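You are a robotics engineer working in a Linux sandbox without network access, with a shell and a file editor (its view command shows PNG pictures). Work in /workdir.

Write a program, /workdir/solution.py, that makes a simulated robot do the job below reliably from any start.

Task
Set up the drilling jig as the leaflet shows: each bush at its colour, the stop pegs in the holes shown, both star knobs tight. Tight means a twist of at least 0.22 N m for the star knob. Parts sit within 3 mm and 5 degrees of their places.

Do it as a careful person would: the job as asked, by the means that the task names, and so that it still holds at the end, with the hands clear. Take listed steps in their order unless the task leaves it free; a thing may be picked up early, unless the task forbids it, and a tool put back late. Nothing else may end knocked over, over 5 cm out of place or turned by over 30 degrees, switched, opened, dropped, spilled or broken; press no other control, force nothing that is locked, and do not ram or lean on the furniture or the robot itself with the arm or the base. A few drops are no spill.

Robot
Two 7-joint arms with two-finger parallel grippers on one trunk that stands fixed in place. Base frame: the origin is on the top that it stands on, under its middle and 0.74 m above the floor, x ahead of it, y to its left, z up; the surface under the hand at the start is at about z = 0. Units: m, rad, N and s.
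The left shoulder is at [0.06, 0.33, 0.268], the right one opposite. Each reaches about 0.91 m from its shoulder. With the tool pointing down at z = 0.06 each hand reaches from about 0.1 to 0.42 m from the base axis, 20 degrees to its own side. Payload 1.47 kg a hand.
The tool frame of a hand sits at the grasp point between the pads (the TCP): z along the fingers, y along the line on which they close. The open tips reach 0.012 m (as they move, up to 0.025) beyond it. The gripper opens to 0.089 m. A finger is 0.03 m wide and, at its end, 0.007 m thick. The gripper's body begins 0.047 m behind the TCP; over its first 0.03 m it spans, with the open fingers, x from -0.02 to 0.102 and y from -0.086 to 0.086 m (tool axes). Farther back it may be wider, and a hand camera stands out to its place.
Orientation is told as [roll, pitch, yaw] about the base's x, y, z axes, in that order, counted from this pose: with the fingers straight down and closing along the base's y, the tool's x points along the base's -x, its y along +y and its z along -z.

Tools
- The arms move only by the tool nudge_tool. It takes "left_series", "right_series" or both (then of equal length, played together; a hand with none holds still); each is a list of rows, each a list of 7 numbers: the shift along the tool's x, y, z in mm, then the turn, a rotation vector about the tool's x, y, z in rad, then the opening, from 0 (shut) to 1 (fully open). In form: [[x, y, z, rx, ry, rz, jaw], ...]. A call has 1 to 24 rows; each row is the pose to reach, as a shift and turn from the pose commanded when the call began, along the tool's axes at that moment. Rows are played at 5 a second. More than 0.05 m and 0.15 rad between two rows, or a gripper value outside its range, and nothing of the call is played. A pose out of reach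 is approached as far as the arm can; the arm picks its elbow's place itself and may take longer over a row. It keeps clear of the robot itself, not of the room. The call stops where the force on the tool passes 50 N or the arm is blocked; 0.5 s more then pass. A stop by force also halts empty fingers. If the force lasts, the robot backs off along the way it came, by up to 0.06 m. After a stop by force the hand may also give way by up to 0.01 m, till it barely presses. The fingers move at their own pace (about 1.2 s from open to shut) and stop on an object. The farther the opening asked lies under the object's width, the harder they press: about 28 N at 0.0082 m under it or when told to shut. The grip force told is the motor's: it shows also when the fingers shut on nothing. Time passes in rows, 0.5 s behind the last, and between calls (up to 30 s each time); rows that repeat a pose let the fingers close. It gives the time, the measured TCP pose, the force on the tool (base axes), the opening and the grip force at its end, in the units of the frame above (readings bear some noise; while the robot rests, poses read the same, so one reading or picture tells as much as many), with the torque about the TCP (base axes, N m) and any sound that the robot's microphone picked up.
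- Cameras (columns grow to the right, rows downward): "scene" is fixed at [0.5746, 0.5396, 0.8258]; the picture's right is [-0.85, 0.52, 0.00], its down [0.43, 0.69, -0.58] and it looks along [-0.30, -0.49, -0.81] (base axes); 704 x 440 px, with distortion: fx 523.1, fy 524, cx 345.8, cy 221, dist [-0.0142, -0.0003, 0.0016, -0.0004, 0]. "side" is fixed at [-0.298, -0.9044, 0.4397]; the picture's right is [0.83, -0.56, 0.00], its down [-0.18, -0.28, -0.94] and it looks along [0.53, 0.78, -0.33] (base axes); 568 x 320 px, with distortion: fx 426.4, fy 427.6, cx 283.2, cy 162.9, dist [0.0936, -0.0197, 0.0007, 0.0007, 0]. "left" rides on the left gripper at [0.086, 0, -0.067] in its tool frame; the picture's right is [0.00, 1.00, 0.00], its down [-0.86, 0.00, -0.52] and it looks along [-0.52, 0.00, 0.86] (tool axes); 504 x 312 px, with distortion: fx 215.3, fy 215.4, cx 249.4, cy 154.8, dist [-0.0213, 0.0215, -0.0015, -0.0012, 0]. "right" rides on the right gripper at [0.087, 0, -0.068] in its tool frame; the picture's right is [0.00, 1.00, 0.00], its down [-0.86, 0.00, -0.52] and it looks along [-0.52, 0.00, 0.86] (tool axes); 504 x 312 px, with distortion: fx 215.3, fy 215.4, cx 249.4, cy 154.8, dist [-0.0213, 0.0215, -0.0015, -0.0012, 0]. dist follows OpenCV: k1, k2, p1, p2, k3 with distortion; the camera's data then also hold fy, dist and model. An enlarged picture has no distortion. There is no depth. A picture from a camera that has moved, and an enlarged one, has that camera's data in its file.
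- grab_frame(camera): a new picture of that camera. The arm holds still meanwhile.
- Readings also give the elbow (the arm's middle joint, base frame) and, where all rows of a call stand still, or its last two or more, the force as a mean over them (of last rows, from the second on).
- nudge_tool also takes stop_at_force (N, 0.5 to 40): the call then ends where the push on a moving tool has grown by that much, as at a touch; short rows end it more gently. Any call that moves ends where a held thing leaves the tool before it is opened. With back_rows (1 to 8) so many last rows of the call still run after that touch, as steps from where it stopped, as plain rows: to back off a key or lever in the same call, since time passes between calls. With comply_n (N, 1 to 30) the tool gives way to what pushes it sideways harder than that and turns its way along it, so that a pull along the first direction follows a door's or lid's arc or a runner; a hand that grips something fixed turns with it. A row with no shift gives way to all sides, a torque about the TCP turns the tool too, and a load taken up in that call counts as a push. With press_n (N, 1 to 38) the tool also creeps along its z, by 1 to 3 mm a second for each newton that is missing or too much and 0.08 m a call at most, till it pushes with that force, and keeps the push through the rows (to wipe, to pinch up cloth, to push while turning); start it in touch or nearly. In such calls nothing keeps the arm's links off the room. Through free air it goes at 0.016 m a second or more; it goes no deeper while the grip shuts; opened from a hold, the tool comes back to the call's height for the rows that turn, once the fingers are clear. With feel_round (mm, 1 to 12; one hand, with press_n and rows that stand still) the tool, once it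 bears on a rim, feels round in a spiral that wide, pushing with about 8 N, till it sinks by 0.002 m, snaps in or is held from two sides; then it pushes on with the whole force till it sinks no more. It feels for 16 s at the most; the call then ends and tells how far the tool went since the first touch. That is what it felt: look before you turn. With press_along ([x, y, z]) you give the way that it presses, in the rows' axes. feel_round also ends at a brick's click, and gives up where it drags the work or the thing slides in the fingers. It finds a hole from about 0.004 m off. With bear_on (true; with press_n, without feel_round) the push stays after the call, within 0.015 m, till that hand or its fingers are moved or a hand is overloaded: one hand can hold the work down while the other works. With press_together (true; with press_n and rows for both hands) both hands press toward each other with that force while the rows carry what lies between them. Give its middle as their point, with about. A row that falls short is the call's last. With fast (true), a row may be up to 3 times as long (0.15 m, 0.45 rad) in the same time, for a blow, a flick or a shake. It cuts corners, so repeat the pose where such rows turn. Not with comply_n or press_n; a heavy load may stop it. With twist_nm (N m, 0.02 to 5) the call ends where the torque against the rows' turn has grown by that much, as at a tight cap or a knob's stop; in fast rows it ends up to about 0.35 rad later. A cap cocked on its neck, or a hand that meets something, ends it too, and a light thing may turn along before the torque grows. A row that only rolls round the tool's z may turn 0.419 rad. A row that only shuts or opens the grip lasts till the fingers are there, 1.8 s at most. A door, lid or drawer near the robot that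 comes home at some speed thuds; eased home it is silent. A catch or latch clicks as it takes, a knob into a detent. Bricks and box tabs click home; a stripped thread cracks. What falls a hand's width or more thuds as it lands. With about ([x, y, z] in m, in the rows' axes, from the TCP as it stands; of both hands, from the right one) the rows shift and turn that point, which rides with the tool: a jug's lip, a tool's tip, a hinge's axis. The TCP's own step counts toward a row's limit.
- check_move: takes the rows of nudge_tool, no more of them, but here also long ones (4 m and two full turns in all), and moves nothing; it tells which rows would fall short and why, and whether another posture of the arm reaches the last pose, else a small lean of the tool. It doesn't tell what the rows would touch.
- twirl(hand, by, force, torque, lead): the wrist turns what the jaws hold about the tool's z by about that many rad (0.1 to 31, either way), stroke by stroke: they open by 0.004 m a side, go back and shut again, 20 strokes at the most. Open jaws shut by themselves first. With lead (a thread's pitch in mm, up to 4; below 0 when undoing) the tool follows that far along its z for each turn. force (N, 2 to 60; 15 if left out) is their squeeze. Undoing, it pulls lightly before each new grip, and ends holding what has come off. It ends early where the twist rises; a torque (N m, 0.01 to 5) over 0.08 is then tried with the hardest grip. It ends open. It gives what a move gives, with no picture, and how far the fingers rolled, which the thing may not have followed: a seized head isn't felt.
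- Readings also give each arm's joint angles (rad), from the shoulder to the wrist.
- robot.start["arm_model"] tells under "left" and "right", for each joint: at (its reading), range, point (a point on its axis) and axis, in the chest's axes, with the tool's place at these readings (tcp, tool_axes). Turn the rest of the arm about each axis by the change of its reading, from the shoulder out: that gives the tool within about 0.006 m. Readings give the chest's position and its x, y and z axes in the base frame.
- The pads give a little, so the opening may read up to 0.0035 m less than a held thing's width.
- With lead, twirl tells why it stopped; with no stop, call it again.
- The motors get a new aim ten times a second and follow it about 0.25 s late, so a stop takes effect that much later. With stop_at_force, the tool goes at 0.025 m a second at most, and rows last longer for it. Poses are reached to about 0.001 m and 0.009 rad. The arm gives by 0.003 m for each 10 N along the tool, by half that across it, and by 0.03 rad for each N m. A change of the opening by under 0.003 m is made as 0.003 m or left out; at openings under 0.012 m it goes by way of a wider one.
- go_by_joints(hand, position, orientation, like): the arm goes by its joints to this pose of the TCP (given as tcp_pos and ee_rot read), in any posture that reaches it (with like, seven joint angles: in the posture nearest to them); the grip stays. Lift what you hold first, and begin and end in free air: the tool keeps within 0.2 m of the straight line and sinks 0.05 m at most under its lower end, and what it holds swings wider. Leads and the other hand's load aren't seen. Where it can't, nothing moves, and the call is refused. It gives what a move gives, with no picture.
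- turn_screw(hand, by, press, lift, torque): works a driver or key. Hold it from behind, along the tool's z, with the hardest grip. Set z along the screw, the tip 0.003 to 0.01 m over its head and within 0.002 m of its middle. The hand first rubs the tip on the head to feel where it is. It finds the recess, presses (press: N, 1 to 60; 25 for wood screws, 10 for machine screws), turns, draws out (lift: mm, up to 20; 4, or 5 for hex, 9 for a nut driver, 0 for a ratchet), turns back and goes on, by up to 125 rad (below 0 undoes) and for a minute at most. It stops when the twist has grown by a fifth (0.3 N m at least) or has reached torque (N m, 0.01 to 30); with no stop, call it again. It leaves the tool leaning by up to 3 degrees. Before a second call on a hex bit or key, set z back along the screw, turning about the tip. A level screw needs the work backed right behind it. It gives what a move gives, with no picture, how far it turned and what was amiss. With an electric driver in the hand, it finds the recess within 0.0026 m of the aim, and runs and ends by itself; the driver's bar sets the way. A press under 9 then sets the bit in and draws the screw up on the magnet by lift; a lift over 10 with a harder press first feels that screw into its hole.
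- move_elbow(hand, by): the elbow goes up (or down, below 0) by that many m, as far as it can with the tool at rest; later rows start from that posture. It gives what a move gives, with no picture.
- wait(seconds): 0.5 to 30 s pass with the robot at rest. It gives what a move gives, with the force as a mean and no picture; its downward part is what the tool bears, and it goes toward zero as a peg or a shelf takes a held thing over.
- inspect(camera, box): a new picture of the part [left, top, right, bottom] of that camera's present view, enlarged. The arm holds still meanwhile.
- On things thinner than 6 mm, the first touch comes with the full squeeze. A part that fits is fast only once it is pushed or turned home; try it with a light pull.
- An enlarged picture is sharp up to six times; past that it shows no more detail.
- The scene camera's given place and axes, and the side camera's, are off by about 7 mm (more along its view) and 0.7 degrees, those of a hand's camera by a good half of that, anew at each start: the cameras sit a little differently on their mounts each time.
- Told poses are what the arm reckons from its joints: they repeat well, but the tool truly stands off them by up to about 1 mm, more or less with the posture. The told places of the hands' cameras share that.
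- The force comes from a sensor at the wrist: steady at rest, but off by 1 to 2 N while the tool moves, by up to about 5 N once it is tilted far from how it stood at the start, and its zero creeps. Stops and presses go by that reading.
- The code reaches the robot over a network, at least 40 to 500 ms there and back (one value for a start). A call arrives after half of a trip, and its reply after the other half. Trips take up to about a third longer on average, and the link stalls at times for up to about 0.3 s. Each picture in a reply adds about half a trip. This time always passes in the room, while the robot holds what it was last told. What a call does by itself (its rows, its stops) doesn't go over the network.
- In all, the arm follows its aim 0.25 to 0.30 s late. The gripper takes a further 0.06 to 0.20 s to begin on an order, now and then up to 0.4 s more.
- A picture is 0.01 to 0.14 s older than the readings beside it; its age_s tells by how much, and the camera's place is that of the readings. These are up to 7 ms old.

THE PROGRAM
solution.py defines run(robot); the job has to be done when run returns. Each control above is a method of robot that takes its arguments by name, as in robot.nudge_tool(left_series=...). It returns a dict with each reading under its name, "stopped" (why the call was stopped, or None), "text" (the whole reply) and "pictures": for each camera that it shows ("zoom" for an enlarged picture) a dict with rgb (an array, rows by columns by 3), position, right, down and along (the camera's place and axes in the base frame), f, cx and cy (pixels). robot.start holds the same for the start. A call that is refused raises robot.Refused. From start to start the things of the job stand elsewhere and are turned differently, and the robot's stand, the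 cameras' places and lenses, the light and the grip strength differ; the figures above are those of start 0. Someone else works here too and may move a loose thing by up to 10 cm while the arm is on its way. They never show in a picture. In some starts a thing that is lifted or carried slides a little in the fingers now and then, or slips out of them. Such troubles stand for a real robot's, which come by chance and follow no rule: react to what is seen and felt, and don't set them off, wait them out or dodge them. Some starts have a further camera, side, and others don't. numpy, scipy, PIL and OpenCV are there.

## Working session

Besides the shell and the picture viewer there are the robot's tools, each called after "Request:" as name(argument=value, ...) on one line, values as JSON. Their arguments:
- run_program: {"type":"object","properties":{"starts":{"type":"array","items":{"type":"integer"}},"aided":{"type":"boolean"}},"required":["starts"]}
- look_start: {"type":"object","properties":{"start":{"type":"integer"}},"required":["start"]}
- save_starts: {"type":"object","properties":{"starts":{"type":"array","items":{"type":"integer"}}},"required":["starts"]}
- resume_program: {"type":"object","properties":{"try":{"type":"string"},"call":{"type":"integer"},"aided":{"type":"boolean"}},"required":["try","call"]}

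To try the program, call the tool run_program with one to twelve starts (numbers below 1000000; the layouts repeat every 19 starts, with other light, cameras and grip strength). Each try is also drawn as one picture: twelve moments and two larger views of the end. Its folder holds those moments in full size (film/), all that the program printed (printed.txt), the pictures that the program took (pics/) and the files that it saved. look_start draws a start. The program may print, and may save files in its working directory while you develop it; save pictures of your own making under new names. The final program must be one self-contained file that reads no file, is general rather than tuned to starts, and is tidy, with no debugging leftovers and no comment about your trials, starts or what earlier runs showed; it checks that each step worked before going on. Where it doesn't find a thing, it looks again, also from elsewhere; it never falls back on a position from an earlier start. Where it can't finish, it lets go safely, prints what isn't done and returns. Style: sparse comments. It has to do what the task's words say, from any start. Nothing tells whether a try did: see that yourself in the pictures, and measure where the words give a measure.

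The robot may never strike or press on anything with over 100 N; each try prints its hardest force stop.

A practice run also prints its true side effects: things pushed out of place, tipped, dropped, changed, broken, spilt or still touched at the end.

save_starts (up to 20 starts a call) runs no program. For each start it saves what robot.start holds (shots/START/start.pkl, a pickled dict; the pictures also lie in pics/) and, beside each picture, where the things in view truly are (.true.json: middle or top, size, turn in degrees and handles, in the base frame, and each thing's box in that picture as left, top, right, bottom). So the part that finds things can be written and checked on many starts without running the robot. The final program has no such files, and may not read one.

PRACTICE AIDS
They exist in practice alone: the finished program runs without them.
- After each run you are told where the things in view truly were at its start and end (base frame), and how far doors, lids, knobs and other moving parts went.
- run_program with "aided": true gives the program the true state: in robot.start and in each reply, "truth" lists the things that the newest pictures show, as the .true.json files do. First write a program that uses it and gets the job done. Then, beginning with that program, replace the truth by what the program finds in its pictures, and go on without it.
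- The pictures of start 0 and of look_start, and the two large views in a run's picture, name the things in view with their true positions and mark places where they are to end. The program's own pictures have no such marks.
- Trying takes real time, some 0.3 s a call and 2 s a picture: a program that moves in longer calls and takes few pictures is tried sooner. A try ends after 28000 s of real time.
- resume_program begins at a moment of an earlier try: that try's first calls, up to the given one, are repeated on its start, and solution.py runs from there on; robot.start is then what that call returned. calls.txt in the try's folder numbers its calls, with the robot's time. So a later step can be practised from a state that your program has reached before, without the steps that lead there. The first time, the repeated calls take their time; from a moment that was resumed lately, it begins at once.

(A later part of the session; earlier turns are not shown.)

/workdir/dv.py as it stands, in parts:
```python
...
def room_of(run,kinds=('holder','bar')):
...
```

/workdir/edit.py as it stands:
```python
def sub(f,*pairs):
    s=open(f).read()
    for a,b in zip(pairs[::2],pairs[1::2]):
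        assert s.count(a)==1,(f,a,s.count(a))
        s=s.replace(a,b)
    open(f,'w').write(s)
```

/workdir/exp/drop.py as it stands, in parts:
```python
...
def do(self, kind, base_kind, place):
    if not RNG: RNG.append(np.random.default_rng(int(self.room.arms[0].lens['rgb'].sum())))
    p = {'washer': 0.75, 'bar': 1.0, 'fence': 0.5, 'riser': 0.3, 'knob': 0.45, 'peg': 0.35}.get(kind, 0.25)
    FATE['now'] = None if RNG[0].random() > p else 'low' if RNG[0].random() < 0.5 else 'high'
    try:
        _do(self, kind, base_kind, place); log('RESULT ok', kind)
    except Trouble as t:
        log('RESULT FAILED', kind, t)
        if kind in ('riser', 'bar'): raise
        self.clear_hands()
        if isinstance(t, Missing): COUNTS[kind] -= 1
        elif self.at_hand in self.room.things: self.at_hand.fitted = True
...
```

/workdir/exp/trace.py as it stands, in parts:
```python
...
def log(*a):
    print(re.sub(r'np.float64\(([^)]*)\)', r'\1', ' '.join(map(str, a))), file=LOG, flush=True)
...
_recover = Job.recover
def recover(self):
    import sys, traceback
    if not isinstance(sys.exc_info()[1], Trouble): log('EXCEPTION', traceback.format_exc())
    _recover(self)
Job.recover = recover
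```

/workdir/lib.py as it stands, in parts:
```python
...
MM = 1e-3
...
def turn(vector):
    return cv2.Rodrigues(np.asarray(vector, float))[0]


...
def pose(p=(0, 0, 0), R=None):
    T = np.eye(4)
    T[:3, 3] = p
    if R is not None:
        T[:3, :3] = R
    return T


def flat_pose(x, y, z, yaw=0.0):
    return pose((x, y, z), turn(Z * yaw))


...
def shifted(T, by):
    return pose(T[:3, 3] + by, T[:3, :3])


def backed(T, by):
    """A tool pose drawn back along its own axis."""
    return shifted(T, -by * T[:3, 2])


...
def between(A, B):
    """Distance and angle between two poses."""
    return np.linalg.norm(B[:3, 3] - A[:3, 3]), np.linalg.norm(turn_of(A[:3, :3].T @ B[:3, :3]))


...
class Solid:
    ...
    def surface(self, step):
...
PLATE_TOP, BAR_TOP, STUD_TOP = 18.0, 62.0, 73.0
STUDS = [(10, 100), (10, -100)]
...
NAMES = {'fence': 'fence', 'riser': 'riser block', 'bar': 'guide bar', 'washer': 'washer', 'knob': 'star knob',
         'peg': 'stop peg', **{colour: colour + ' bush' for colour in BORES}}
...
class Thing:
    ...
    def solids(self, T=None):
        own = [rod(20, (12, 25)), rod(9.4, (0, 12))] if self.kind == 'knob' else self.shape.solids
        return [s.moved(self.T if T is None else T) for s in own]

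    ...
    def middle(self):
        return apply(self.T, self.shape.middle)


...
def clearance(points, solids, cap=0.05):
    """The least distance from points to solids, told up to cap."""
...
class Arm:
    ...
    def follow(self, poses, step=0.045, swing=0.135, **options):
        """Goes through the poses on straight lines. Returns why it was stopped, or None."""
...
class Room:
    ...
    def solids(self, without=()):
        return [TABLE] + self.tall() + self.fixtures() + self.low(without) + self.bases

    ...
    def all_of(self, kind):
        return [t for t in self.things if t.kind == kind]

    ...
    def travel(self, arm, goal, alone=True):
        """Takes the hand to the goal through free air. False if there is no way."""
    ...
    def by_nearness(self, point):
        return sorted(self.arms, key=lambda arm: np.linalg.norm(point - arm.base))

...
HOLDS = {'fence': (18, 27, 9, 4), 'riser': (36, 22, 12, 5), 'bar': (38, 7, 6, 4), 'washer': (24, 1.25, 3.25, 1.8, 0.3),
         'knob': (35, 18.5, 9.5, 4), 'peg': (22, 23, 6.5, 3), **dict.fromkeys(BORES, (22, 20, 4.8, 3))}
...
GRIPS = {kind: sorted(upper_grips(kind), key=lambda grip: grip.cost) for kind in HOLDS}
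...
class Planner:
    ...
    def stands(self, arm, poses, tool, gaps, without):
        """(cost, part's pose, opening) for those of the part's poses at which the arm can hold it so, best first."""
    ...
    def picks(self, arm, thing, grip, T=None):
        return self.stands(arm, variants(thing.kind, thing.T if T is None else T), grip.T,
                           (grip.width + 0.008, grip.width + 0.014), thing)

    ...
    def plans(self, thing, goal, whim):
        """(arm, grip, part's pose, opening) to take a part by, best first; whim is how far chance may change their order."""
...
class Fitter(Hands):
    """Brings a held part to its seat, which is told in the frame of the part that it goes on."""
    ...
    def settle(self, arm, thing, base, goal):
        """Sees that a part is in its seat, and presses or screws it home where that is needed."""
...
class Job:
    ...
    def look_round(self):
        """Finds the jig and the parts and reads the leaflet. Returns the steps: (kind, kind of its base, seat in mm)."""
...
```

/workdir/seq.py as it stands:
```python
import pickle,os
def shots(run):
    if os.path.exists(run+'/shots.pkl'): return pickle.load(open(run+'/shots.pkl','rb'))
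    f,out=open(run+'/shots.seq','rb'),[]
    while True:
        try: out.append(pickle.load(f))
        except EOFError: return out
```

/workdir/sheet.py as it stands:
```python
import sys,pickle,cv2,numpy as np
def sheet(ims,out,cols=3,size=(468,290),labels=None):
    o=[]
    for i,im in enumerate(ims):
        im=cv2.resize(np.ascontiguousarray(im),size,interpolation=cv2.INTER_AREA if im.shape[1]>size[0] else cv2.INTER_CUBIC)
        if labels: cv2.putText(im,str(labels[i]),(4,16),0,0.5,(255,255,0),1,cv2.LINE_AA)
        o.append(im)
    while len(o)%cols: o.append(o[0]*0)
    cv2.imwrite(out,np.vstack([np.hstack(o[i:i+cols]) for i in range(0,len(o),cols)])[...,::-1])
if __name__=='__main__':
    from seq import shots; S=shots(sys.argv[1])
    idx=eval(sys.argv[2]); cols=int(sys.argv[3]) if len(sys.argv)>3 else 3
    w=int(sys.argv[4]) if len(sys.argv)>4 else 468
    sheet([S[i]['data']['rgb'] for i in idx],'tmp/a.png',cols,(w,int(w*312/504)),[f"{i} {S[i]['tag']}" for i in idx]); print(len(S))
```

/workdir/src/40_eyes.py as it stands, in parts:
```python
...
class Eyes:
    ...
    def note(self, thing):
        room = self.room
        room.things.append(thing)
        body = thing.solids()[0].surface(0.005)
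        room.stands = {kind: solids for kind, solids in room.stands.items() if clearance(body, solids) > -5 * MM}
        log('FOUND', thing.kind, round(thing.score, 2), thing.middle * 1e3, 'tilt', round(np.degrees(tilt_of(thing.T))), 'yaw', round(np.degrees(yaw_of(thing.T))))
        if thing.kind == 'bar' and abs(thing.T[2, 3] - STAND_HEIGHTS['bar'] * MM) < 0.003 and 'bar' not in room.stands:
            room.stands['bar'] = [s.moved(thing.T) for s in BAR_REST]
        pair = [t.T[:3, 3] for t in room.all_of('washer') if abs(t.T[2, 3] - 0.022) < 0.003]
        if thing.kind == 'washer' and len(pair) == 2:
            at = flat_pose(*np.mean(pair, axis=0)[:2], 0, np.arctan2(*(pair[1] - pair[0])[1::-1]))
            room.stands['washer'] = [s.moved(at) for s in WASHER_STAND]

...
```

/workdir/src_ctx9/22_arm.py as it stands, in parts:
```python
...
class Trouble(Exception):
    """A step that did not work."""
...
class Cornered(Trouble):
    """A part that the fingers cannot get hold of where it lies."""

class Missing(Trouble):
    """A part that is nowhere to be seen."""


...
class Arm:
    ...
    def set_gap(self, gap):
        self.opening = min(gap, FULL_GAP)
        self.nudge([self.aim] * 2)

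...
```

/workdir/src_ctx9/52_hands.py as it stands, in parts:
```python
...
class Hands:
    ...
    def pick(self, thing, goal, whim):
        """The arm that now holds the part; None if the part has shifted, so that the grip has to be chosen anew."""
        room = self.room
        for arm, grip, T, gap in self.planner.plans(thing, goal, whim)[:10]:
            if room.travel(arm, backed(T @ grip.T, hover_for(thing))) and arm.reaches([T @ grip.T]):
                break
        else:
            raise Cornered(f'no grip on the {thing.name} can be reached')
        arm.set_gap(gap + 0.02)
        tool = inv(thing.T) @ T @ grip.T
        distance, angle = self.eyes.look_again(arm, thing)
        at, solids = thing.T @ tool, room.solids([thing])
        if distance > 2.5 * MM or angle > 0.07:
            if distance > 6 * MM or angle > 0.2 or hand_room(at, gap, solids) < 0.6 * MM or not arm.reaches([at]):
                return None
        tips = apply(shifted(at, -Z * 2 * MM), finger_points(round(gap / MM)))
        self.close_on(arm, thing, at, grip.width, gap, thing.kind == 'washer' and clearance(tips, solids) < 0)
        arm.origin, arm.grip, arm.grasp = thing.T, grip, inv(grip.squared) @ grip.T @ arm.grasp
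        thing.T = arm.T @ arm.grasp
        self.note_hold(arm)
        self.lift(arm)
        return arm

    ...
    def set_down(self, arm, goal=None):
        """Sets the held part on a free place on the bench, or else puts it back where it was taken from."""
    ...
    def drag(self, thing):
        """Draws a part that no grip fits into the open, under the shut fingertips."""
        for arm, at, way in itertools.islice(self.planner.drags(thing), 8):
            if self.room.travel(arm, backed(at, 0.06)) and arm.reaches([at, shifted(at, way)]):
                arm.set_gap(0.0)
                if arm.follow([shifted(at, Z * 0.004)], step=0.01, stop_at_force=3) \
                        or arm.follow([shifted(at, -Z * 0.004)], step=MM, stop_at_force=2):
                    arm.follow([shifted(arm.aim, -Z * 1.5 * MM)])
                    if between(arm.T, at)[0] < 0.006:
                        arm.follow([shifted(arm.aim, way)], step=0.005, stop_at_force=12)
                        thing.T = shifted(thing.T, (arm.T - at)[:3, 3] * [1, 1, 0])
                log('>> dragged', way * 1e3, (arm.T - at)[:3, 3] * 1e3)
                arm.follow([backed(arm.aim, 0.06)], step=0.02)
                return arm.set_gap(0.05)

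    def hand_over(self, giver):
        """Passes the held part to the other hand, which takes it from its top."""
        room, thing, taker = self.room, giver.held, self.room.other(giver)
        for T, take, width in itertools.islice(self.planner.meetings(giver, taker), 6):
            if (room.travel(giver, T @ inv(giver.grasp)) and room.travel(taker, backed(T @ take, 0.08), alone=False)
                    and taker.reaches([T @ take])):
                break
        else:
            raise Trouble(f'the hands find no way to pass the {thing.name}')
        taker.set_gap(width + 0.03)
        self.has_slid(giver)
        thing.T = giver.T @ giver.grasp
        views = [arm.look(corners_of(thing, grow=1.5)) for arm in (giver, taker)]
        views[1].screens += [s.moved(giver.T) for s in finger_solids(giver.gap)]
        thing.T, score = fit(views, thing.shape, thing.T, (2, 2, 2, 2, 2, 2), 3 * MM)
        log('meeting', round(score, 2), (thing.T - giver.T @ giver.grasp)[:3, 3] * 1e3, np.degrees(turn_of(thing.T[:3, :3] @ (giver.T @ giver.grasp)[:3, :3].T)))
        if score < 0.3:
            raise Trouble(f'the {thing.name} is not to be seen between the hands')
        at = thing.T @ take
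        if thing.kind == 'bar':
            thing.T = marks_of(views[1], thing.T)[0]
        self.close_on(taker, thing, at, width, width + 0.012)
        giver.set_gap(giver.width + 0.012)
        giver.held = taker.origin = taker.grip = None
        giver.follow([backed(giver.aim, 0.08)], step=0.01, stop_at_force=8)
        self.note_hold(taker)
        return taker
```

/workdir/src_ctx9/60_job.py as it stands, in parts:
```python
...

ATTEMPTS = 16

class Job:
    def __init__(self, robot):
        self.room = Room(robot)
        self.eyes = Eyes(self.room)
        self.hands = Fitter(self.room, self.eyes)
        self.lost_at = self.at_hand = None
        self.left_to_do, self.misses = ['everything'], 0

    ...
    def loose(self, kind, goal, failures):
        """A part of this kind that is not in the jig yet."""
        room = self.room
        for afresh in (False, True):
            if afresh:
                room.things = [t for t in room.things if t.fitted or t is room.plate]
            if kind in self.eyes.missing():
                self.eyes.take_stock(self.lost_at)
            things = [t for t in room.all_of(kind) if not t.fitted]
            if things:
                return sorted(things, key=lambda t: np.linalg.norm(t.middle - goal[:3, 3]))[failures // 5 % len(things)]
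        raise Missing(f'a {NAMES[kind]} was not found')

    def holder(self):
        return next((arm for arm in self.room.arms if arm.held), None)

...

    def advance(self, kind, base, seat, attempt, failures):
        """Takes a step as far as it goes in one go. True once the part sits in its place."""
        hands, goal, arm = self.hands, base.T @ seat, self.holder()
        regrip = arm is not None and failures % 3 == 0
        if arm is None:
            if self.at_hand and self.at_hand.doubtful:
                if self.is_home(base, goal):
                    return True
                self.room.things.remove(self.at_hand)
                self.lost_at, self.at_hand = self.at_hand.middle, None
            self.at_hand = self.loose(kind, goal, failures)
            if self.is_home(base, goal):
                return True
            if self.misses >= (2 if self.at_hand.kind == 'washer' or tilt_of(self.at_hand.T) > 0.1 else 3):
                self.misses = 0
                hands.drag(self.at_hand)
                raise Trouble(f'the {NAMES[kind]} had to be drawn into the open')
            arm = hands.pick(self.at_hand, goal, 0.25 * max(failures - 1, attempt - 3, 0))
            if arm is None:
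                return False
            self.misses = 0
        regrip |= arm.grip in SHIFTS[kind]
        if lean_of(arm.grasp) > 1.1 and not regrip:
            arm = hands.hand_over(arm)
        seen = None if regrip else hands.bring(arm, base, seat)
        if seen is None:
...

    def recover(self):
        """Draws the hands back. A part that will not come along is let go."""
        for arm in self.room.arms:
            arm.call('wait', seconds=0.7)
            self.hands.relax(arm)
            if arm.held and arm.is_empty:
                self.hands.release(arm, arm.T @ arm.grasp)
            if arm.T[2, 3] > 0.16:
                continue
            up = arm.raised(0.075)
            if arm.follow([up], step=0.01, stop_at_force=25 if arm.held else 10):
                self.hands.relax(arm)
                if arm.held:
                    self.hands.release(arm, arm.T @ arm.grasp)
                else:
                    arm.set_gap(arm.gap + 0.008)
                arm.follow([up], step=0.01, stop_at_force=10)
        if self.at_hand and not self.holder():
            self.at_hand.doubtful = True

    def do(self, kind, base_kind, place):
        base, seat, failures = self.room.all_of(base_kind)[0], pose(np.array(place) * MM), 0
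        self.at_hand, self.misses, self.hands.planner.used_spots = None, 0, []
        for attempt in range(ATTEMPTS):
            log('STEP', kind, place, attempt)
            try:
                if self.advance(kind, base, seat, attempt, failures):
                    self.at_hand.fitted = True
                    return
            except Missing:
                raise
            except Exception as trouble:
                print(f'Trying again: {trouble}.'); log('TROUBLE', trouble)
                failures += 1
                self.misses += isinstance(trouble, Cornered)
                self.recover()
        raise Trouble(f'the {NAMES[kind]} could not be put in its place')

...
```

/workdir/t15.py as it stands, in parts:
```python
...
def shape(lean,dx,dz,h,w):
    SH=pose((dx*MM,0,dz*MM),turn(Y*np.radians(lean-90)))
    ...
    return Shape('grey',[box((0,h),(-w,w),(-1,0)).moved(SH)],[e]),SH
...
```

View /workdir/tmp/a.png

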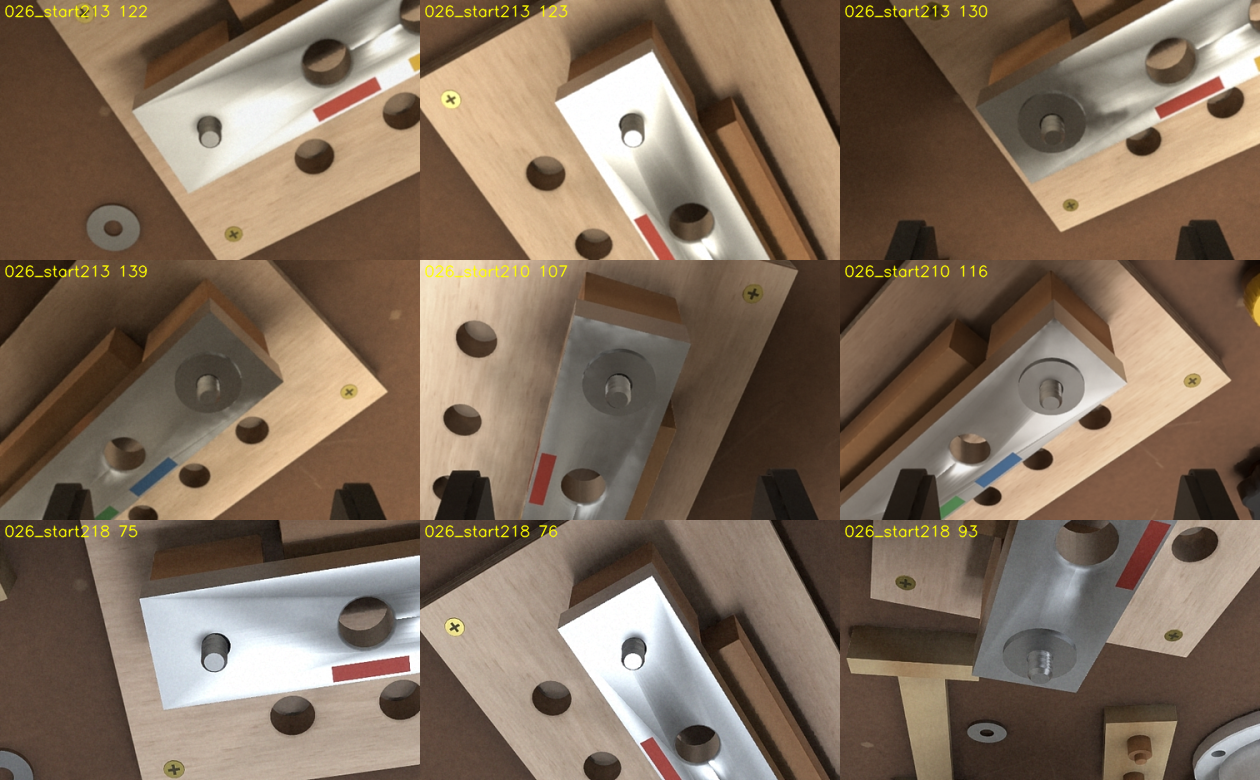

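```bash
cd /workdir && cat > ed.py <<'E'
from edit import sub
sub('src/22_arm.py',
'''class Missing(Trouble):
    """A part that is nowhere to be seen."""
''','''class Unreached(Cornered):
    """A part that no grip fits; it has not been touched."""


class DeadEnd(Trouble):
    """A step that no further attempt will mend."""
''')
sub('src/40_eyes.py',
"""        body = thing.solids()[0].surface(0.005)
        room.stands = {kind: solids for kind, solids in room.stands.items() if clearance(body, solids) > -5 * MM}
""",
"""        if thing.kind in ('bar', 'fence'):
            body = thing.solids()[0].surface(0.005)
            room.stands = {kind: solids for kind, solids in room.stands.items() if clearance(body, solids) > -5 * MM}
""")
sub('src/52_hands.py',
"raise Cornered(f'no grip on","raise Unreached(f'no grip on",
"""                return arm.set_gap(0.05)
""",
"""                arm.set_gap(0.05)
                return True
        return False

    def clear_beside(self, thing):
        \"\"\"Takes away a loose part that lies close to this one.\"\"\"
        near = [(clearance(thing.middle[None], t.solids(), 0.2) - thing.shape.radius, t) for t in self.room.things
                if t.kind in HOLDS and not t.fitted and t is not thing]
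        for gap, other in sorted(near, key=lambda n: n[0])[:3]:
            if gap < 0.035 and self.planner.plans(other, other.T, 0):
                arm = self.pick(other, other.T, 0)
                return arm and self.set_down(arm)
""")
sub('src/60_job.py',
"self.left_to_do, self.misses = ['everything'], 0","self.left_to_do, self.misses, self.jolted = ['everything'], 0, False",
"raise Missing(f'a","raise DeadEnd(f'a",
"""    def advance(self""",
"""    def mend_risers(self, bar):
        \"\"\"Sets anew any riser that a falling part has turned. False if the bar lies in the way of that.\"\"\"
        plate, risers = self.room.plate, self.room.all_of('riser')
        if clearance(bar.solids()[0].surface(0.01), [riser.solids()[0] for riser in risers]) < 0.02:
            return False
        for stud in STUDS:
            goal = plate.T @ pose(np.array([*stud, PLATE_TOP]) * MM)
            riser = min(self.room.all_of('riser'), key=lambda t: between(t.T, goal)[0])
            if not self.hands.settle(None, riser, plate, goal):
                riser.fitted = False
                self.do('riser', 'plate', (*stud, PLATE_TOP))
        self.at_hand, self.jolted = bar, False
        return True

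    def advance(self""",
"regrip = arm is not None and failures % 3 == 0","regrip = arm is not None and (failures % 3 == 0 or arm.held is not self.at_hand)",
"self.lost_at, self.at_hand = self.at_hand.middle, None","self.lost_at, self.at_hand, self.jolted = self.at_hand.middle, None, True",
"""                hands.drag(self.at_hand)
                raise Trouble(f'the {NAMES[kind]} had to be drawn into the open')
""",
"""                if failures % 2 == 1 and hands.clear_beside(self.at_hand) or hands.drag(self.at_hand) or hands.clear_beside(self.at_hand):
                    raise Trouble(f'the {NAMES[kind]} had to be freed first')
            if kind == 'bar' and self.jolted and attempt < ATTEMPTS / 2:
                regrip = not self.mend_risers(self.at_hand)
""",
"""    def recover(self):""","""    def recover(self, touched):""",
"if self.at_hand and not self.holder():","if touched and self.at_hand and not self.holder():",
"except Missing:","except DeadEnd:",
"self.recover()","self.recover(not isinstance(trouble, Unreached))",
"raise Trouble(f'the {NAMES[kind]} could not be put in its place')","raise DeadEnd(f'the {NAMES[kind]} could not be put in its place')")
E
python3 ed.py; grep -n "misses" src/60_job.py
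```

```text
12:        self.left_to_do, self.misses, self.jolted = ['everything'], 0, False
84:            if self.misses >= (2 if self.at_hand.kind == 'washer' or tilt_of(self.at_hand.T) > 0.1 else 3):
85:                self.misses = 0
93:            self.misses = 0
129:        self.at_hand, self.misses, self.hands.planner.used_spots = None, 0, []
141:                self.misses += isinstance(trouble, Cornered)
```

```bash
cd /workdir && cat > ed.py <<'E'
from edit import sub
s=open('src/52_hands.py').read()
a=s.index("    def clear_beside"); b=s.index("    def hand_over")
s=s[:a]+'''    def clear_beside(self, thing, goal):
        """Takes away one of the loose parts that keep every grip off this one. False if there is none."""
        room, plans, everything = self.room, self.planner.plans, self.room.things
        gaps = {t: clearance(thing.middle[None], t.solids(), 0.2) - thing.shape.radius for t in everything
                if t.kind in HOLDS and not t.fitted and t is not thing}
        near = sorted((t for t in gaps if gaps[t] < 0.045), key=gaps.get)
        room.things = [t for t in everything if t not in near]
        freed = plans(thing, goal, 1)
        room.things = everything
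        for other in near if freed and not plans(thing, goal, 1) else ():
            if plans(other, other.T, 0):
                arm = self.pick(other, other.T, 0)
                if arm:
                    self.set_down(arm)
                return True
        return False

'''+s[b:]
open('src/52_hands.py','w').write(s)
sub('src/60_job.py',
"""                self.misses = 0
                if failures % 2 == 1 and hands.clear_beside(self.at_hand) or hands.drag(self.at_hand) or hands.clear_beside(self.at_hand):
                    raise Trouble(f'the {NAMES[kind]} had to be freed first')
""",
"""                self.misses -= 1
                if hands.clear_beside(self.at_hand, goal):
                    return False
                self.misses = 0
                if hands.drag(self.at_hand):
                    raise Trouble(f'the {NAMES[kind]} had to be drawn into the open')
""","ATTEMPTS = 16","ATTEMPTS = 20")
sub('exp/trace.py',"def recover(self):","def recover(self, *a):","    _recover(self)\n","    _recover(self, *a)\n")
sub('exp/drop.py',"isinstance(t, Missing)","'not found' in str(t)")
E
python3 ed.py; ./mk exp/trace.py; grep -n "knob" runs/026_start191/log.txt | grep -v "tried\|cand" | tail -40 | cut -c1-200
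```

```text
2382 solution.py
863:TROUBLE no grip on the star knob can be reached
869:STEP knob (10, -100, 64.5) 2
890:FOUND knob 0.83 [ 256.27  -191.233   18.5  ] tilt 0 yaw 28
892:plans knob 0 
893:TROUBLE no grip on the star knob can be reached
899:STEP knob (10, -100, 64.5) 3
921:FOUND knob 0.87 [ 256.375 -191.257   18.5  ] tilt 0 yaw 27
923:plans knob 0 
924:TROUBLE no grip on the star knob can be reached
930:STEP knob (10, -100, 64.5) 4
951:FOUND knob 0.91 [ 256.453 -191.145   18.5  ] tilt 0 yaw 28
953:TROUBLE the star knob had to be drawn into the open
959:STEP knob (10, -100, 64.5) 5
981:FOUND knob 0.82 [ 256.582 -191.367   18.5  ] tilt 0 yaw 28
983:plans knob 0 
984:TROUBLE no grip on the star knob can be reached
990:STEP knob (10, -100, 64.5) 6
1011:FOUND knob 0.92 [ 256.289 -191.272   18.5  ] tilt 0 yaw 28
1013:plans knob 0 
1014:TROUBLE no grip on the star knob can be reached
1020:STEP knob (10, -100, 64.5) 7
1041:FOUND knob 0.92 [ 256.436 -191.406   18.5  ] tilt 0 yaw 28
1043:plans knob 0 
1044:TROUBLE no grip on the star knob can be reached
1050:STEP knob (10, -100, 64.5) 8
1071:FOUND knob 0.91 [ 256.457 -191.261   18.5  ] tilt 0 yaw 28
1073:TROUBLE the star knob had to be drawn into the open
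1079:STEP knob (10, -100, 64.5) 9
1101:FOUND knob 0.87 [ 256.352 -191.373   18.5  ] tilt 0 yaw 27
1103:plans knob 0 
1104:TROUBLE no grip on the star knob can be reached
1110:STEP knob (10, -100, 64.5) 10
1132:FOUND knob 0.84 [ 256.502 -191.306   18.5  ] tilt 0 yaw 28
1134:plans knob 0 
1135:TROUBLE no grip on the star knob can be reached
1141:STEP knob (10, -100, 64.5) 11
1161:FOUND knob 0.9 [ 256.208 -191.333   18.5  ] tilt 0 yaw 28
1163:plans knob 0 
1164:TROUBLE no grip on the star knob can be reached
1170:RESULT FAILED knob the star knob could not be put in its place
```

```bash
cd /workdir && cat > t50.py <<'E'
from dv import *
import time
room,E=room_of('026_start191',None); H=Fitter(room,E)
room.things=[t for t in room.things if t.kind not in ('bar','fence','riser','washer','knob')]
k=Thing('knob',flat_pose(.2564,-.1913,0,np.radians(28))); room.things.append(k)
print([(t.kind,(t.middle*1e3).round()) for t in room.things])
goal=room.plate.T@pose((.01,-.1,.0645))
def pick(o,g,w): print('pick',o.kind); room.things.remove(o); return None
H.pick=pick
for _ in range(4):
    t0=time.time(); print(H.clear_beside(k,goal),len(H.planner.plans(k,goal,0.5)),time.time()-t0)
E
python3 t50.py
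cat > exp/bar.py <<'E'
FATE = {}; RNG = []
_bring = Fitter.bring
def bring(self, arm, base, seat):
    room, thing, rng = self.room, arm.held, RNG[0]
    if thing.kind == 'bar' and not FATE.get('bar'):
        FATE['bar'] = True
        seen = _bring(self, arm, base, seat)
        if seen is not None:
            T = shifted(arm.aim, [rng.uniform(-0.04, 0.0), rng.uniform(-0.03, 0.03), rng.uniform(-0.02, 0.01)])
            T = pose(T[:3, 3], turn(Z * rng.uniform(-0.3, 0.3)) @ T[:3, :3])
            arm.follow([T]); arm.set_gap(0.06); arm.follow([shifted(arm.aim, Z * 0.04)]); arm.set_gap(0.0)
            log('DROPPED bar'); raise Trouble('dropped for practice')
    return _bring(self, arm, base, seat)
Fitter.bring = bring
def work(self):
    steps = self.look_round()
    RNG.append(np.random.default_rng(int(self.room.arms[0].lens['rgb'].sum())))
    for step in steps[1:3]:
        self.do(*step)
    riser = self.room.all_of('riser')[int(RNG[0].integers(2))]
    grip = GRIPS['riser'][0]
    for arm in self.room.by_nearness(riser.middle):
        way = next(self.hands.planner.picks(arm, riser, grip), None)
        if way and self.room.travel(arm, backed(way[1] @ grip.T, 0.06)):
            arm.set_gap(0.06); arm.follow([way[1] @ grip.T], step=0.01, stop_at_force=5); arm.set_gap(0.03)
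            arm.follow([pose(arm.aim[:3, 3], turn(Z * RNG[0].choice([-0.7, -0.35, 0.15, 0.5])) @ arm.aim[:3, :3])], swing=0.05)
            arm.set_gap(0.06); arm.follow([backed(arm.aim, 0.07)]); log('TURNED riser', riser.middle); break
    self.do(*steps[3]); log('RESULT ok bar')
    self.left_to_do = []
Job.work = work
E
./mk exp/trace.py exp/bar.py
```

```text
[('plate', array([255.,  -0.,   9.])), ('holder', array([ 322., -305.,   11.])), ('red', array([ 215., -321.,   20.])), ('yellow', array([ 209., -176.,   20.])), ('blue', array([ 240., -227.,   20.])), ('peg', array([ 200., -492.,   23.])), ('peg', array([ 227., -448.,   23.])), ('knob', array([ 256., -191.,   18.]))]
pick blue
True 91 8.07471251487732
False 91 6.059147596359253
False 91 6.1065380573272705
False 91 6.104522705078125
2414 solution.py
```

Request:
run_program(starts=[228,231,234,238,240,243], aided=true)

```text
start 228: the program ran to its end; ended at 1050 s after 629 calls; force stops 0; side effects: none; picture: runs/027_start228/film.png
truly, at the start (base frame, m): pinned fence middle [0.355, -0.446, 0.019], turned 177.0 degrees; red drill bush middle [0.357, -0.27, 0.022], turned -88.0 degrees; yellow drill bush middle [0.416, -0.09, 0.013], turned -71.0 degrees; green drill bush middle [0.359, -0.31, 0.022], turned -88.0 degrees; blue drill bush middle [0.255, -0.223, 0.013], turned -108.0 degrees; guide bar middle [0.394, 0.267, 0.027], turned -100.0 degrees; riser block middle [0.079, 0.208, 0.015], turned -76.0 degrees; wide washer middle [0.187, 0.376, 0.023], turned -106.0 degrees; brass stop peg middle [0.203, -0.428, 0.016], turned 141.0 degrees; riser block middle [0.127, -0.021, 0.015], turned 115.0 degrees; wide washer middle [0.173, 0.329, 0.023], turned -106.0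 degrees; brass stop peg middle [0.278, -0.365, 0.016], turned 126.0 degrees; star knob middle [0.103, -0.228, 0.013], turned -45.0 degrees; star knob middle [0.223, -0.308, 0.013], turned 132.0 degrees; leaflet middle [0.564, -0.032, 0.133], turned -93.0 degrees; bush holder middle [0.382, -0.289, 0.011], turned -88.0 degrees
truly, at the end (base frame, m): pinned fence middle [0.355, -0.446, 0.019], turned 177.0 degrees; red drill bush middle [0.357, -0.27, 0.022], turned -88.0 degrees; yellow drill bush middle [0.416, -0.09, 0.013], turned -71.0 degrees; green drill bush middle [0.359, -0.31, 0.022], turned -88.0 degrees; blue drill bush middle [0.255, -0.223, 0.013], turned -108.0 degrees; guide bar middle [0.14, -0.058, 0.007], turned -90.0 degrees; riser block middle [0.315, -0.1, 0.033], turned -90.0 degrees; wide washer middle [0.187, 0.376, 0.023], turned -106.0 degrees; brass stop peg middle [0.203, -0.428, 0.016], turned 141.0 degrees; riser block middle [0.316, 0.1, 0.033], turned -130.0 degrees; wide washer middle [0.173, 0.329, 0.023], turned -106.0 degrees; brass stop peg middle [0.278, -0.365, 0.016], turned 126.0 degrees; star knob middle [0.103, -0.228, 0.013], turned -45.0 degrees; star knob middle [0.223, -0.308, 0.013], turned 132.0 degrees
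Trying again: dropped for practice.
Trying again: the riser block is no longer where it was.
Stopped: a riser block was not found.
Not done: everything

start 231: the program ran to its end; ended at 449 s after 314 calls; force stops 0; side effects: none; picture: runs/027_start231/film.png
truly, at the start (base frame, m): pinned fence middle [0.59, -0.402, 0.019], turned -165.0 degrees; red drill bush middle [0.398, -0.235, 0.022], turned -90.0 degrees; yellow drill bush middle [0.344, -0.164, 0.013], turned 113.0 degrees; green drill bush middle [0.361, -0.329, 0.013], turned -176.0 degrees; blue drill bush middle [0.405, -0.103, 0.013], turned 126.0 degrees; guide bar middle [0.397, 0.351, 0.027], turned -95.0 degrees; riser block middle [0.542, 0.307, 0.015], turned 152.0 degrees; wide washer middle [0.277, 0.337, 0.023], turned -51.0 degrees; brass stop peg middle [0.294, -0.315, 0.016], turned 148.0 degrees; riser block middle [0.192, 0.161, 0.015], turned -80.0 degrees; wide washer middle [0.308, 0.3, 0.023], turned -51.0 degrees; brass stop peg middle [0.325, -0.241, 0.016], turned -41.0 degrees; star knob middle [0.204, -0.02, 0.013], turned 121.0 degrees; star knob middle [0.199, -0.155, 0.013], turned 156.0 degrees; bush holder middle [0.422, -0.255, 0.011], turned -90.0 degrees; leaflet middle [0.611, -0.007, 0.133], turned -93.0 degrees
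truly, at the end (base frame, m): pinned fence middle [0.59, -0.402, 0.019], turned -165.0 degrees; yellow drill bush middle [0.344, -0.164, 0.013], turned 113.0 degrees; green drill bush middle [0.361, -0.329, 0.013], turned -176.0 degrees; blue drill bush middle [0.405, -0.103, 0.013], turned 126.0 degrees; guide bar middle [0.365, 0.05, 0.055], turned -90.0 degrees; riser block middle [0.365, -0.05, 0.033], turned 91.0 degrees; wide washer middle [0.277, 0.337, 0.023], turned -51.0 degrees; brass stop peg middle [0.294, -0.315, 0.016], turned 148.0 degrees; riser block middle [0.365, 0.15, 0.033], turned 0.0 degrees; wide washer middle [0.308, 0.3, 0.023], turned -51.0 degrees; brass stop peg middle [0.325, -0.241, 0.016], turned -41.0 degrees; star knob middle [0.204, -0.02, 0.013], turned 121.0 degrees; star knob middle [0.199, -0.155, 0.013], turned 156.0 degrees
Trying again: dropped for practice.
The jig is set up.

start 234: the program ran to its end; ended at 960 s after 561 calls; force stops 0; side effects: none; picture: runs/027_start234/film.png
truly, at the start (base frame, m): pinned fence middle [0.155, -0.16, 0.019], turned -55.0 degrees; red drill bush middle [0.357, -0.119, 0.013], turned -171.0 degrees; yellow drill bush middle [0.218, 0.016, 0.013], turned 79.0 degrees; green drill bush middle [0.332, -0.035, 0.013], turned 127.0 degrees; blue drill bush middle [0.425, -0.004, 0.013], turned -55.0 degrees; guide bar middle [0.404, 0.463, 0.027], turned -94.0 degrees; riser block middle [0.485, 0.412, 0.015], turned 79.0 degrees; wide washer middle [0.19, 0.49, 0.023], turned -118.0 degrees; brass stop peg middle [0.349, -0.203, 0.016], turned 139.0 degrees; riser block middle [0.189, 0.219, 0.015], turned -85.0 degrees; wide washer middle [0.168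, 0.447, 0.023], turned -118.0 degrees; brass stop peg middle [0.35, -0.266, 0.016], turned -69.0 degrees; star knob middle [0.14, -0.023, 0.013], turned -167.0 degrees; star knob middle [0.278, -0.175, 0.013], turned 176.0 degrees; bush holder middle [0.422, -0.155, 0.011], turned -90.0 degrees; bar rest middle [0.404, 0.463, 0.01], turned -94.0 degrees
truly, at the end (base frame, m): pinned fence middle [0.155, -0.16, 0.019], turned -55.0 degrees; red drill bush middle [0.357, -0.119, 0.013], turned -171.0 degrees; yellow drill bush middle [0.218, 0.016, 0.013], turned 79.0 degrees; green drill bush middle [0.332, -0.035, 0.013], turned 127.0 degrees; blue drill bush middle [0.425, -0.004, 0.013], turned -55.0 degrees; guide bar middle [0.18, 0.139, 0.007], turned 75.0 degrees; riser block middle [0.365, 0.05, 0.033], turned 95.0 degrees; wide washer middle [0.19, 0.49, 0.023], turned -118.0 degrees; brass stop peg middle [0.349, -0.203, 0.016], turned 139.0 degrees; riser block middle [0.365, 0.25, 0.033], turned -41.0 degrees; wide washer middle [0.168, 0.447, 0.023], turned -118.0 degrees; brass stop peg middle [0.35, -0.266, 0.016], turned -69.0 degrees; star knob middle [0.14, -0.023, 0.013], turned -167.0 degrees; star knob middle [0.278, -0.175, 0.013], turned 176.0 degrees
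Trying again: dropped for practice.
Trying again: the riser block is no longer where it was.
Stopped: a riser block was not found.
Not done: everything

start 238: the program ran to its end; ended at 404 s after 235 calls; force stops 0; side effects: none; picture: runs/027_start238/film.png
truly, at the start (base frame, m): pinned fence middle [0.162, -0.193, 0.019], turned 14.0 degrees; red drill bush middle [0.398, -0.135, 0.022], turned -90.0 degrees; yellow drill bush middle [0.398, -0.055, 0.022], turned -90.0 degrees; green drill bush middle [0.59, -0.204, 0.013], turned -125.0 degrees; blue drill bush middle [0.499, -0.102, 0.013], turned 101.0 degrees; guide bar middle [0.38, 0.45, 0.027], turned -92.0 degrees; riser block middle [0.237, 0.227, 0.015], turned 88.0 degrees; wide washer middle [0.179, 0.474, 0.023], turned -92.0 degrees; brass stop peg middle [0.528, -0.29, 0.016], turned -148.0 degrees; riser block middle [0.131, 0.191, 0.015], turned -148.0 degrees; wide washer middle [0.178, 0.426, 0.023], turned -92.0 degrees; brass stop peg middle [0.357, -0.334, 0.016], turned 145.0 degrees; star knob middle [0.173, 0.005, 0.013], turned 107.0 degrees; star knob middle [0.247, -0.042, 0.013], turned -76.0 degrees; leaflet middle [0.591, 0.219, 0.133], turned -93.0 degrees; bush holder middle [0.422, -0.155, 0.011], turned -90.0 degrees
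truly, at the end (base frame, m): pinned fence middle [0.162, -0.193, 0.019], turned 14.0 degrees; red drill bush middle [0.398, -0.135, 0.022], turned -90.0 degrees; yellow drill bush middle [0.398, -0.055, 0.022], turned -90.0 degrees; green drill bush middle [0.59, -0.204, 0.013], turned -125.0 degrees; blue drill bush middle [0.499, -0.102, 0.013], turned 101.0 degrees; guide bar middle [0.362, 0.139, 0.055], turned -104.0 degrees; riser block middle [0.365, 0.25, 0.033], turned 118.0 degrees; wide washer middle [0.179, 0.474, 0.023], turned -92.0 degrees; brass stop peg middle [0.528, -0.29, 0.016], turned -148.0 degrees; riser block middle [0.366, 0.05, 0.033], turned -90.0 degrees; wide washer middle [0.178, 0.426, 0.023], turned -92.0 degrees; brass stop peg middle [0.357, -0.334, 0.016], turned 145.0 degrees; star knob middle [0.173, 0.005, 0.013], turned 107.0 degrees; star knob middle [0.247, -0.042, 0.013], turned -76.0 degrees
Trying again: dropped for practice.
The jig is set up.

start 240: the program ran to its end; ended at 713 s after 379 calls; force stops 0; side effects: none; picture: runs/027_start240/film.png
truly, at the start (base frame, m): pinned fence middle [0.439, -0.336, 0.028], turned -137.0 degrees; red drill bush middle [0.365, -0.213, 0.022], turned -83.0 degrees; yellow drill bush middle [0.439, -0.018, 0.013], turned 85.0 degrees; green drill bush middle [0.267, -0.134, 0.013], turned -84.0 degrees; blue drill bush middle [0.22, -0.115, 0.013], turned 91.0 degrees; guide bar middle [0.357, 0.365, 0.027], turned -86.0 degrees; riser block middle [0.179, 0.203, 0.015], turned -167.0 degrees; wide washer middle [0.211, 0.357, 0.023], turned -109.0 degrees; brass stop peg middle [0.194, -0.161, 0.016], turned 143.0 degrees; riser block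 middle [0.157, 0.027, 0.015], turned 126.0 degrees; wide washer middle [0.195, 0.311, 0.023], turned -109.0 degrees; brass stop peg middle [0.211, -0.303, 0.016], turned 149.0 degrees; star knob middle [0.079, 0.058, 0.013], turned 39.0 degrees; star knob middle [0.139, -0.232, 0.013], turned 140.0 degrees; bush holder middle [0.392, -0.23, 0.011], turned -83.0 degrees; leaflet middle [0.575, 0.101, 0.133], turned -88.0 degrees
truly, at the end (base frame, m): pinned fence middle [0.439, -0.336, 0.028], turned -137.0 degrees; red drill bush middle [0.365, -0.213, 0.022], turned -83.0 degrees; yellow drill bush middle [0.439, -0.018, 0.013], turned 85.0 degrees; green drill bush middle [0.267, -0.134, 0.013], turned -84.0 degrees; blue drill bush middle [0.22, -0.115, 0.013], turned 91.0 degrees; guide bar middle [0.315, 0.1, 0.055], turned -90.0 degrees; riser block middle [0.315, 0.2, 0.033], turned 0.0 degrees; wide washer middle [0.211, 0.357, 0.023], turned -109.0 degrees; brass stop peg middle [0.194, -0.161, 0.016], turned 143.0 degrees; riser block middle [0.314, 0.0, 0.033], turned 89.0 degrees; wide washer middle [0.195, 0.311, 0.023], turned -109.0 degrees; brass stop peg middle [0.211, -0.303, 0.016], turned 149.0 degrees; star knob middle [0.079, 0.058, 0.013], turned 39.0 degrees; star knob middle [0.139, -0.232, 0.013], turned 140.0 degrees
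Trying again: dropped for practice.
Trying again: no grip on the guide bar can be reached.
Trying again: no grip on the guide bar can be reached.
Trying again: the guide bar had to be drawn into the open.
The jig is set up.

start 243: the program ran to its end; ended at 876 s after 557 calls; force stops 0; side effects: none; picture: runs/027_start243/film.png
truly, at the start (base frame, m): pinned fence middle [0.192, -0.277, 0.019], turned 133.0 degrees; red drill bush middle [0.347, -0.309, 0.013], turned -178.0 degrees; yellow drill bush middle [0.464, -0.175, 0.013], turned 141.0 degrees; green drill bush middle [0.398, -0.398, 0.022], turned -90.0 degrees; blue drill bush middle [0.49, -0.1, 0.013], turned -145.0 degrees; guide bar middle [0.374, 0.199, 0.027], turned -82.0 degrees; riser block middle [0.454, 0.06, 0.015], turned -55.0 degrees; wide washer middle [0.294, 0.302, 0.023], turned -92.0 degrees; brass stop peg middle [0.266, -0.437, 0.016], turned -155.0 degrees; riser block middle [0.119, 0.221, 0.015], turned -124.0 degrees; wide washer middle [0.293, 0.254, 0.023], turned -92.0 degrees; brass stop peg middle [0.234, -0.49, 0.016], turned 143.0 degrees; star knob middle [0.217, -0.107, 0.013], turned 98.0 degrees; star knob middle [0.292, -0.313, 0.013], turned 135.0 degrees; bush holder middle [0.422, -0.378, 0.011], turned -90.0 degrees; bar rest middle [0.374, 0.199, 0.01], turned -82.0 degrees
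truly, at the end (base frame, m): pinned fence middle [0.192, -0.277, 0.019], turned 133.0 degrees; red drill bush middle [0.347, -0.309, 0.013], turned -178.0 degrees; yellow drill bush middle [0.464, -0.175, 0.013], turned 141.0 degrees; green drill bush middle [0.398, -0.398, 0.022], turned -90.0 degrees; blue drill bush middle [0.49, -0.1, 0.013], turned -145.0 degrees; guide bar middle [0.313, -0.06, 0.037], turned -90.0 degrees; riser block middle [0.365, 0.05, 0.033], turned 83.0 degrees; wide washer middle [0.294, 0.302, 0.023], turned -92.0 degrees; brass stop peg middle [0.266, -0.437, 0.016], turned -155.0 degrees; riser block middle [0.365, -0.15, 0.033], turned 90.0 degrees; wide washer middle [0.293, 0.254, 0.023], turned -92.0 degrees; brass stop peg middle [0.234, -0.49, 0.016], turned 143.0 degrees; star knob middle [0.217, -0.107, 0.013], turned 98.0 degrees; star knob middle [0.292, -0.313, 0.013], turned 135.0 degrees
Trying again: the riser block could not be lifted.
Trying again: dropped for practice.
Stopped: a guide bar was not found.
Not done: everything
```

```bash
cd /workdir; for s in 238 228; do echo "=== $s"; awk '/TURNED/{on=1} on' runs/027_start$s/log.txt | grep -v "go_by\|nudge_tool\| wait " | cut -c1-170 | head -70; done
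```

```text
=== 238
TURNED riser [0.366 0.251 0.033]
STEP bar (10, 0, 48) 0
plans bar 8 0.11 l g0.00 lean0.00 gap52 r0.343 tw-2.0 | 0.14 l g0.00 lean0.00 gap52 r0.343 tw1.2 | 0.51 l g0.40 lean0.00 gap52 r0.343 tw-2.0
   #191 l picture 56 pick.look_again zoom 1.0
again bar 0.94 [ 0.315 -0.645  0.   ] 0.0
marks ('red', 'yellow', 'green', 'blue') 0.96 0.48
   #194 l picture 57 pick.note_hold zoom 1.0
hold bar 0.9 0.9 [ 0.046  0.352 -0.014] [0.22  0.487 0.009]
   #203 l picture 58 bring.has_slid zoom 1.0
held bar 0.82 [ 0.341 -0.009 -0.156] [-0.013 -0.015 -0.02 ] across 0.13 along -0.35
   #204 l picture 59 bring.bring zoom 2.1
base 0.99 [-0.097  0.009  0.034] 0.01
DROPPED bar
TROUBLE dropped for practice
STEP bar (10, 0, 48) 1
   #217 l picture 60 settle.find_in_seat zoom 1.0
base 0.76 [ 0.68  -0.013 -0.023] -0.01
>> seen bar 0.47 0.54 [ 0.012 -0.306 10.252] 1.2 -0.8
marks ('red', 'yellow', 'green', 'blue') 0.16 0.0
>> pressed bar 0.2 [ 0.534 -0.376  0.241]
   #231 l picture 61 settle.find_in_seat zoom 1.0
base 0.94 [-0.215 -0.134 -0.039] 0.02
>> seen bar 0.28 0.35 [ 0.034 -0.002  0.229] 0.4 0.0
marks ('red', 'yellow', 'green', 'blue') 0.16 0.01
   #233 l picture 62 settle.find_in_seat zoom 1.0
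base 0.86 [ 0.692 -0.393 -0.078] -0.04
>> seen bar 0.44 0.5 [-0.001 -0.054  8.705] 0.6 -0.5
marks ('blue', 'yellow', 'green', 'red') 0.13 0.0
RESULT ok bar
real time 380.6629376411438 cpu 46.09392463
=== 228
TURNED riser [0.315 0.1   0.033]
STEP bar (10, 0, 48) 0
plans bar 8 0.04 l g0.00 lean0.00 gap52 r0.340 tw-1.6 | 0.28 l g0.00 lean0.00 gap52 r0.340 tw1.6 | 0.47 r g0.00 lean0.00 gap52 r0.683 tw0.3
   #243 l picture 64 pick.look_again zoom 1.0
again bar 0.85 [ 0.44 -0.19  0.  ] 0.4
marks ('red', 'yellow', 'green', 'blue') 0.96 0.48
   #246 l picture 65 pick.note_hold zoom 1.0
hold bar 0.78 0.78 [-0.457 -0.211 -0.001] [0.085 0.784 0.279]
   #252 l picture 66 bring.has_slid zoom 1.0
held bar 0.73 [ 0.564  0.173 -0.412] [-0.007 -0.509 -0.166] across 0.2 along -0.69
   #253 l picture 67 bring.bring zoom 2.1
base 0.97 [-0.462 -0.364  0.   ] 0.04
DROPPED bar
TROUBLE dropped for practice
STEP bar (10, 0, 48) 1
   #265 r picture 68 glance.overview zoom 1.0
candidates bar []
   #267 r picture 69 glance.overview zoom 1.0
candidates bar []
   #270 l picture 70 glance.overview zoom 1.0
   #272 l picture 71 glance.overview zoom 1.0
   #274 l picture 72 glance.overview zoom 1.0
   #276 l picture 73 glance.overview zoom 1.0
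   #279 r picture 74 glance.overview zoom 1.0
   #281 r picture 75 glance.overview zoom 1.0
   #283 r picture 76 glance.overview zoom 1.0
   #285 r picture 77 glance.overview zoom 1.0
candidates bar [(0.54, [285.0, -1.0, 38.0]), (0.39, [277.0, -97.0, 38.0]), (0.28, [285.0, 63.0, 38.0]), (0.27, [-11.0, 327.0, 27.0]), (0.2, [-11.0, -321.0, 7.0])]
   #287 r picture 78 pursue.examine zoom 1.1
      tried bar 0.59 0.59 [282.435 -17.32   25.   ] 0
      tried bar 0.5 0.51 [284.436 -15.207  35.802] 0
      tried bar 0.55 0.72 [285.964 -12.732  38.402] 11
      tried bar 0.5 0.78 [290.905  -8.959  50.689] 13
marks ('red', 'yellow', 'green', 'blue') 0.96 0.48
FOUND bar 0.69 [290.905  -8.959  50.689] tilt 13 yaw -12
plans bar 12 0.12 r g0.00 lean0.00 gap52 r0.391 tw0.4 | 0.12 l g0.00 lean0.00 gap52 r0.413 tw-0.8 | 0.42 r g0.30 lean0.15 gap52 r0.394 tw0.4
   #291 r picture 79 pick.look_again zoom 1.0
again bar 0.78 [ 0.423 -0.259  0.   ] 0.3
marks ('red', 'yellow', 'green', 'blue') 0.96 0.48
   #294 r picture 80 pick.note_hold zoom 1.0
hold bar 0.67 0.7 [-1.214  0.349 -0.01 ] [-0.603 -0.699  0.36 ]
   #301 r picture 81 set_down.has_slid zoom 1.0
held bar 0.8 [ 1.531 -0.42  -1.717] [-0.004  1.423 -0.27 ] across 0.43 along -2.3
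>> set down [ 0.251 -0.054 -1.421]
STEP bar (10, 0, 48) 2
   #310 l picture 82 settle.find_in_seat zoom 1.5
base 0.96 [ 0.054 -0.296  0.034] 0.01
>> seen riser 0.28 0.27 [-0.113 -0.061 -0.619] 0.5 18.5
   #312 l picture 83 settle.find_in_seat zoom 1.5
base 0.91 [ 0.159 -0.215  0.027] -0.02
>> seen riser 0.2 0.3 [-0.163  0.003 -1.019] 0.7 -15.2
STEP riser (10, 100, 18.0) 0
   #314 l picture 84 settle.find_in_seat zoom 1.6
base 0.95 [ 0.046 -0.401 -0.001] 0.05
>> seen riser 0.28 0.3 [-0.044  0.169 -0.548] 0.7 16.8
   #316 l picture 85 settle.find_in_seat zoom 1.5
base 0.92 [ 0.237 -0.187  0.07 ] -0.03
>> seen riser 0.22 0.29 [-0.183 -0.014 -0.953] 0.8 -15.7
plans riser 8 0.01 l g0.00 lean0.00 gap50 r0.344 tw0.7 | 0.01 l g0.00 lean0.00 gap50 r0.344 tw-0.8 | 0.21 r g0.00 lean0.00 gap50 r0.499 tw0.5
   #320 l picture 86 pick.look_again zoom 2.5
      tried riser 0.25 0.46 [314.798  99.709  31.551] 0
      tried riser 0.22 0.28 [316.954 100.302  36.   ] 90
      tried riser 0.2 0.19 [313.403  88.954  36.   ] 90
      tried riser 0.19 0.09 [317.516 102.951  33.   ] 0
      tried riser 0.25 0.46 [314.783  99.694  31.568] 0
      tried riser 0.24 0.19 [319.189 100.37   34.674] 74
      tried riser 0.22 0.29 [312.214  98.637  28.861] 18
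      tried riser 0.21 0.14 [312.743 102.513  33.987] 44
      tried riser 0.21 0.13 [314.893  96.14   32.221] 74
      tried riser 0.19 0.19 [309.271 105.835  32.555] 46
```

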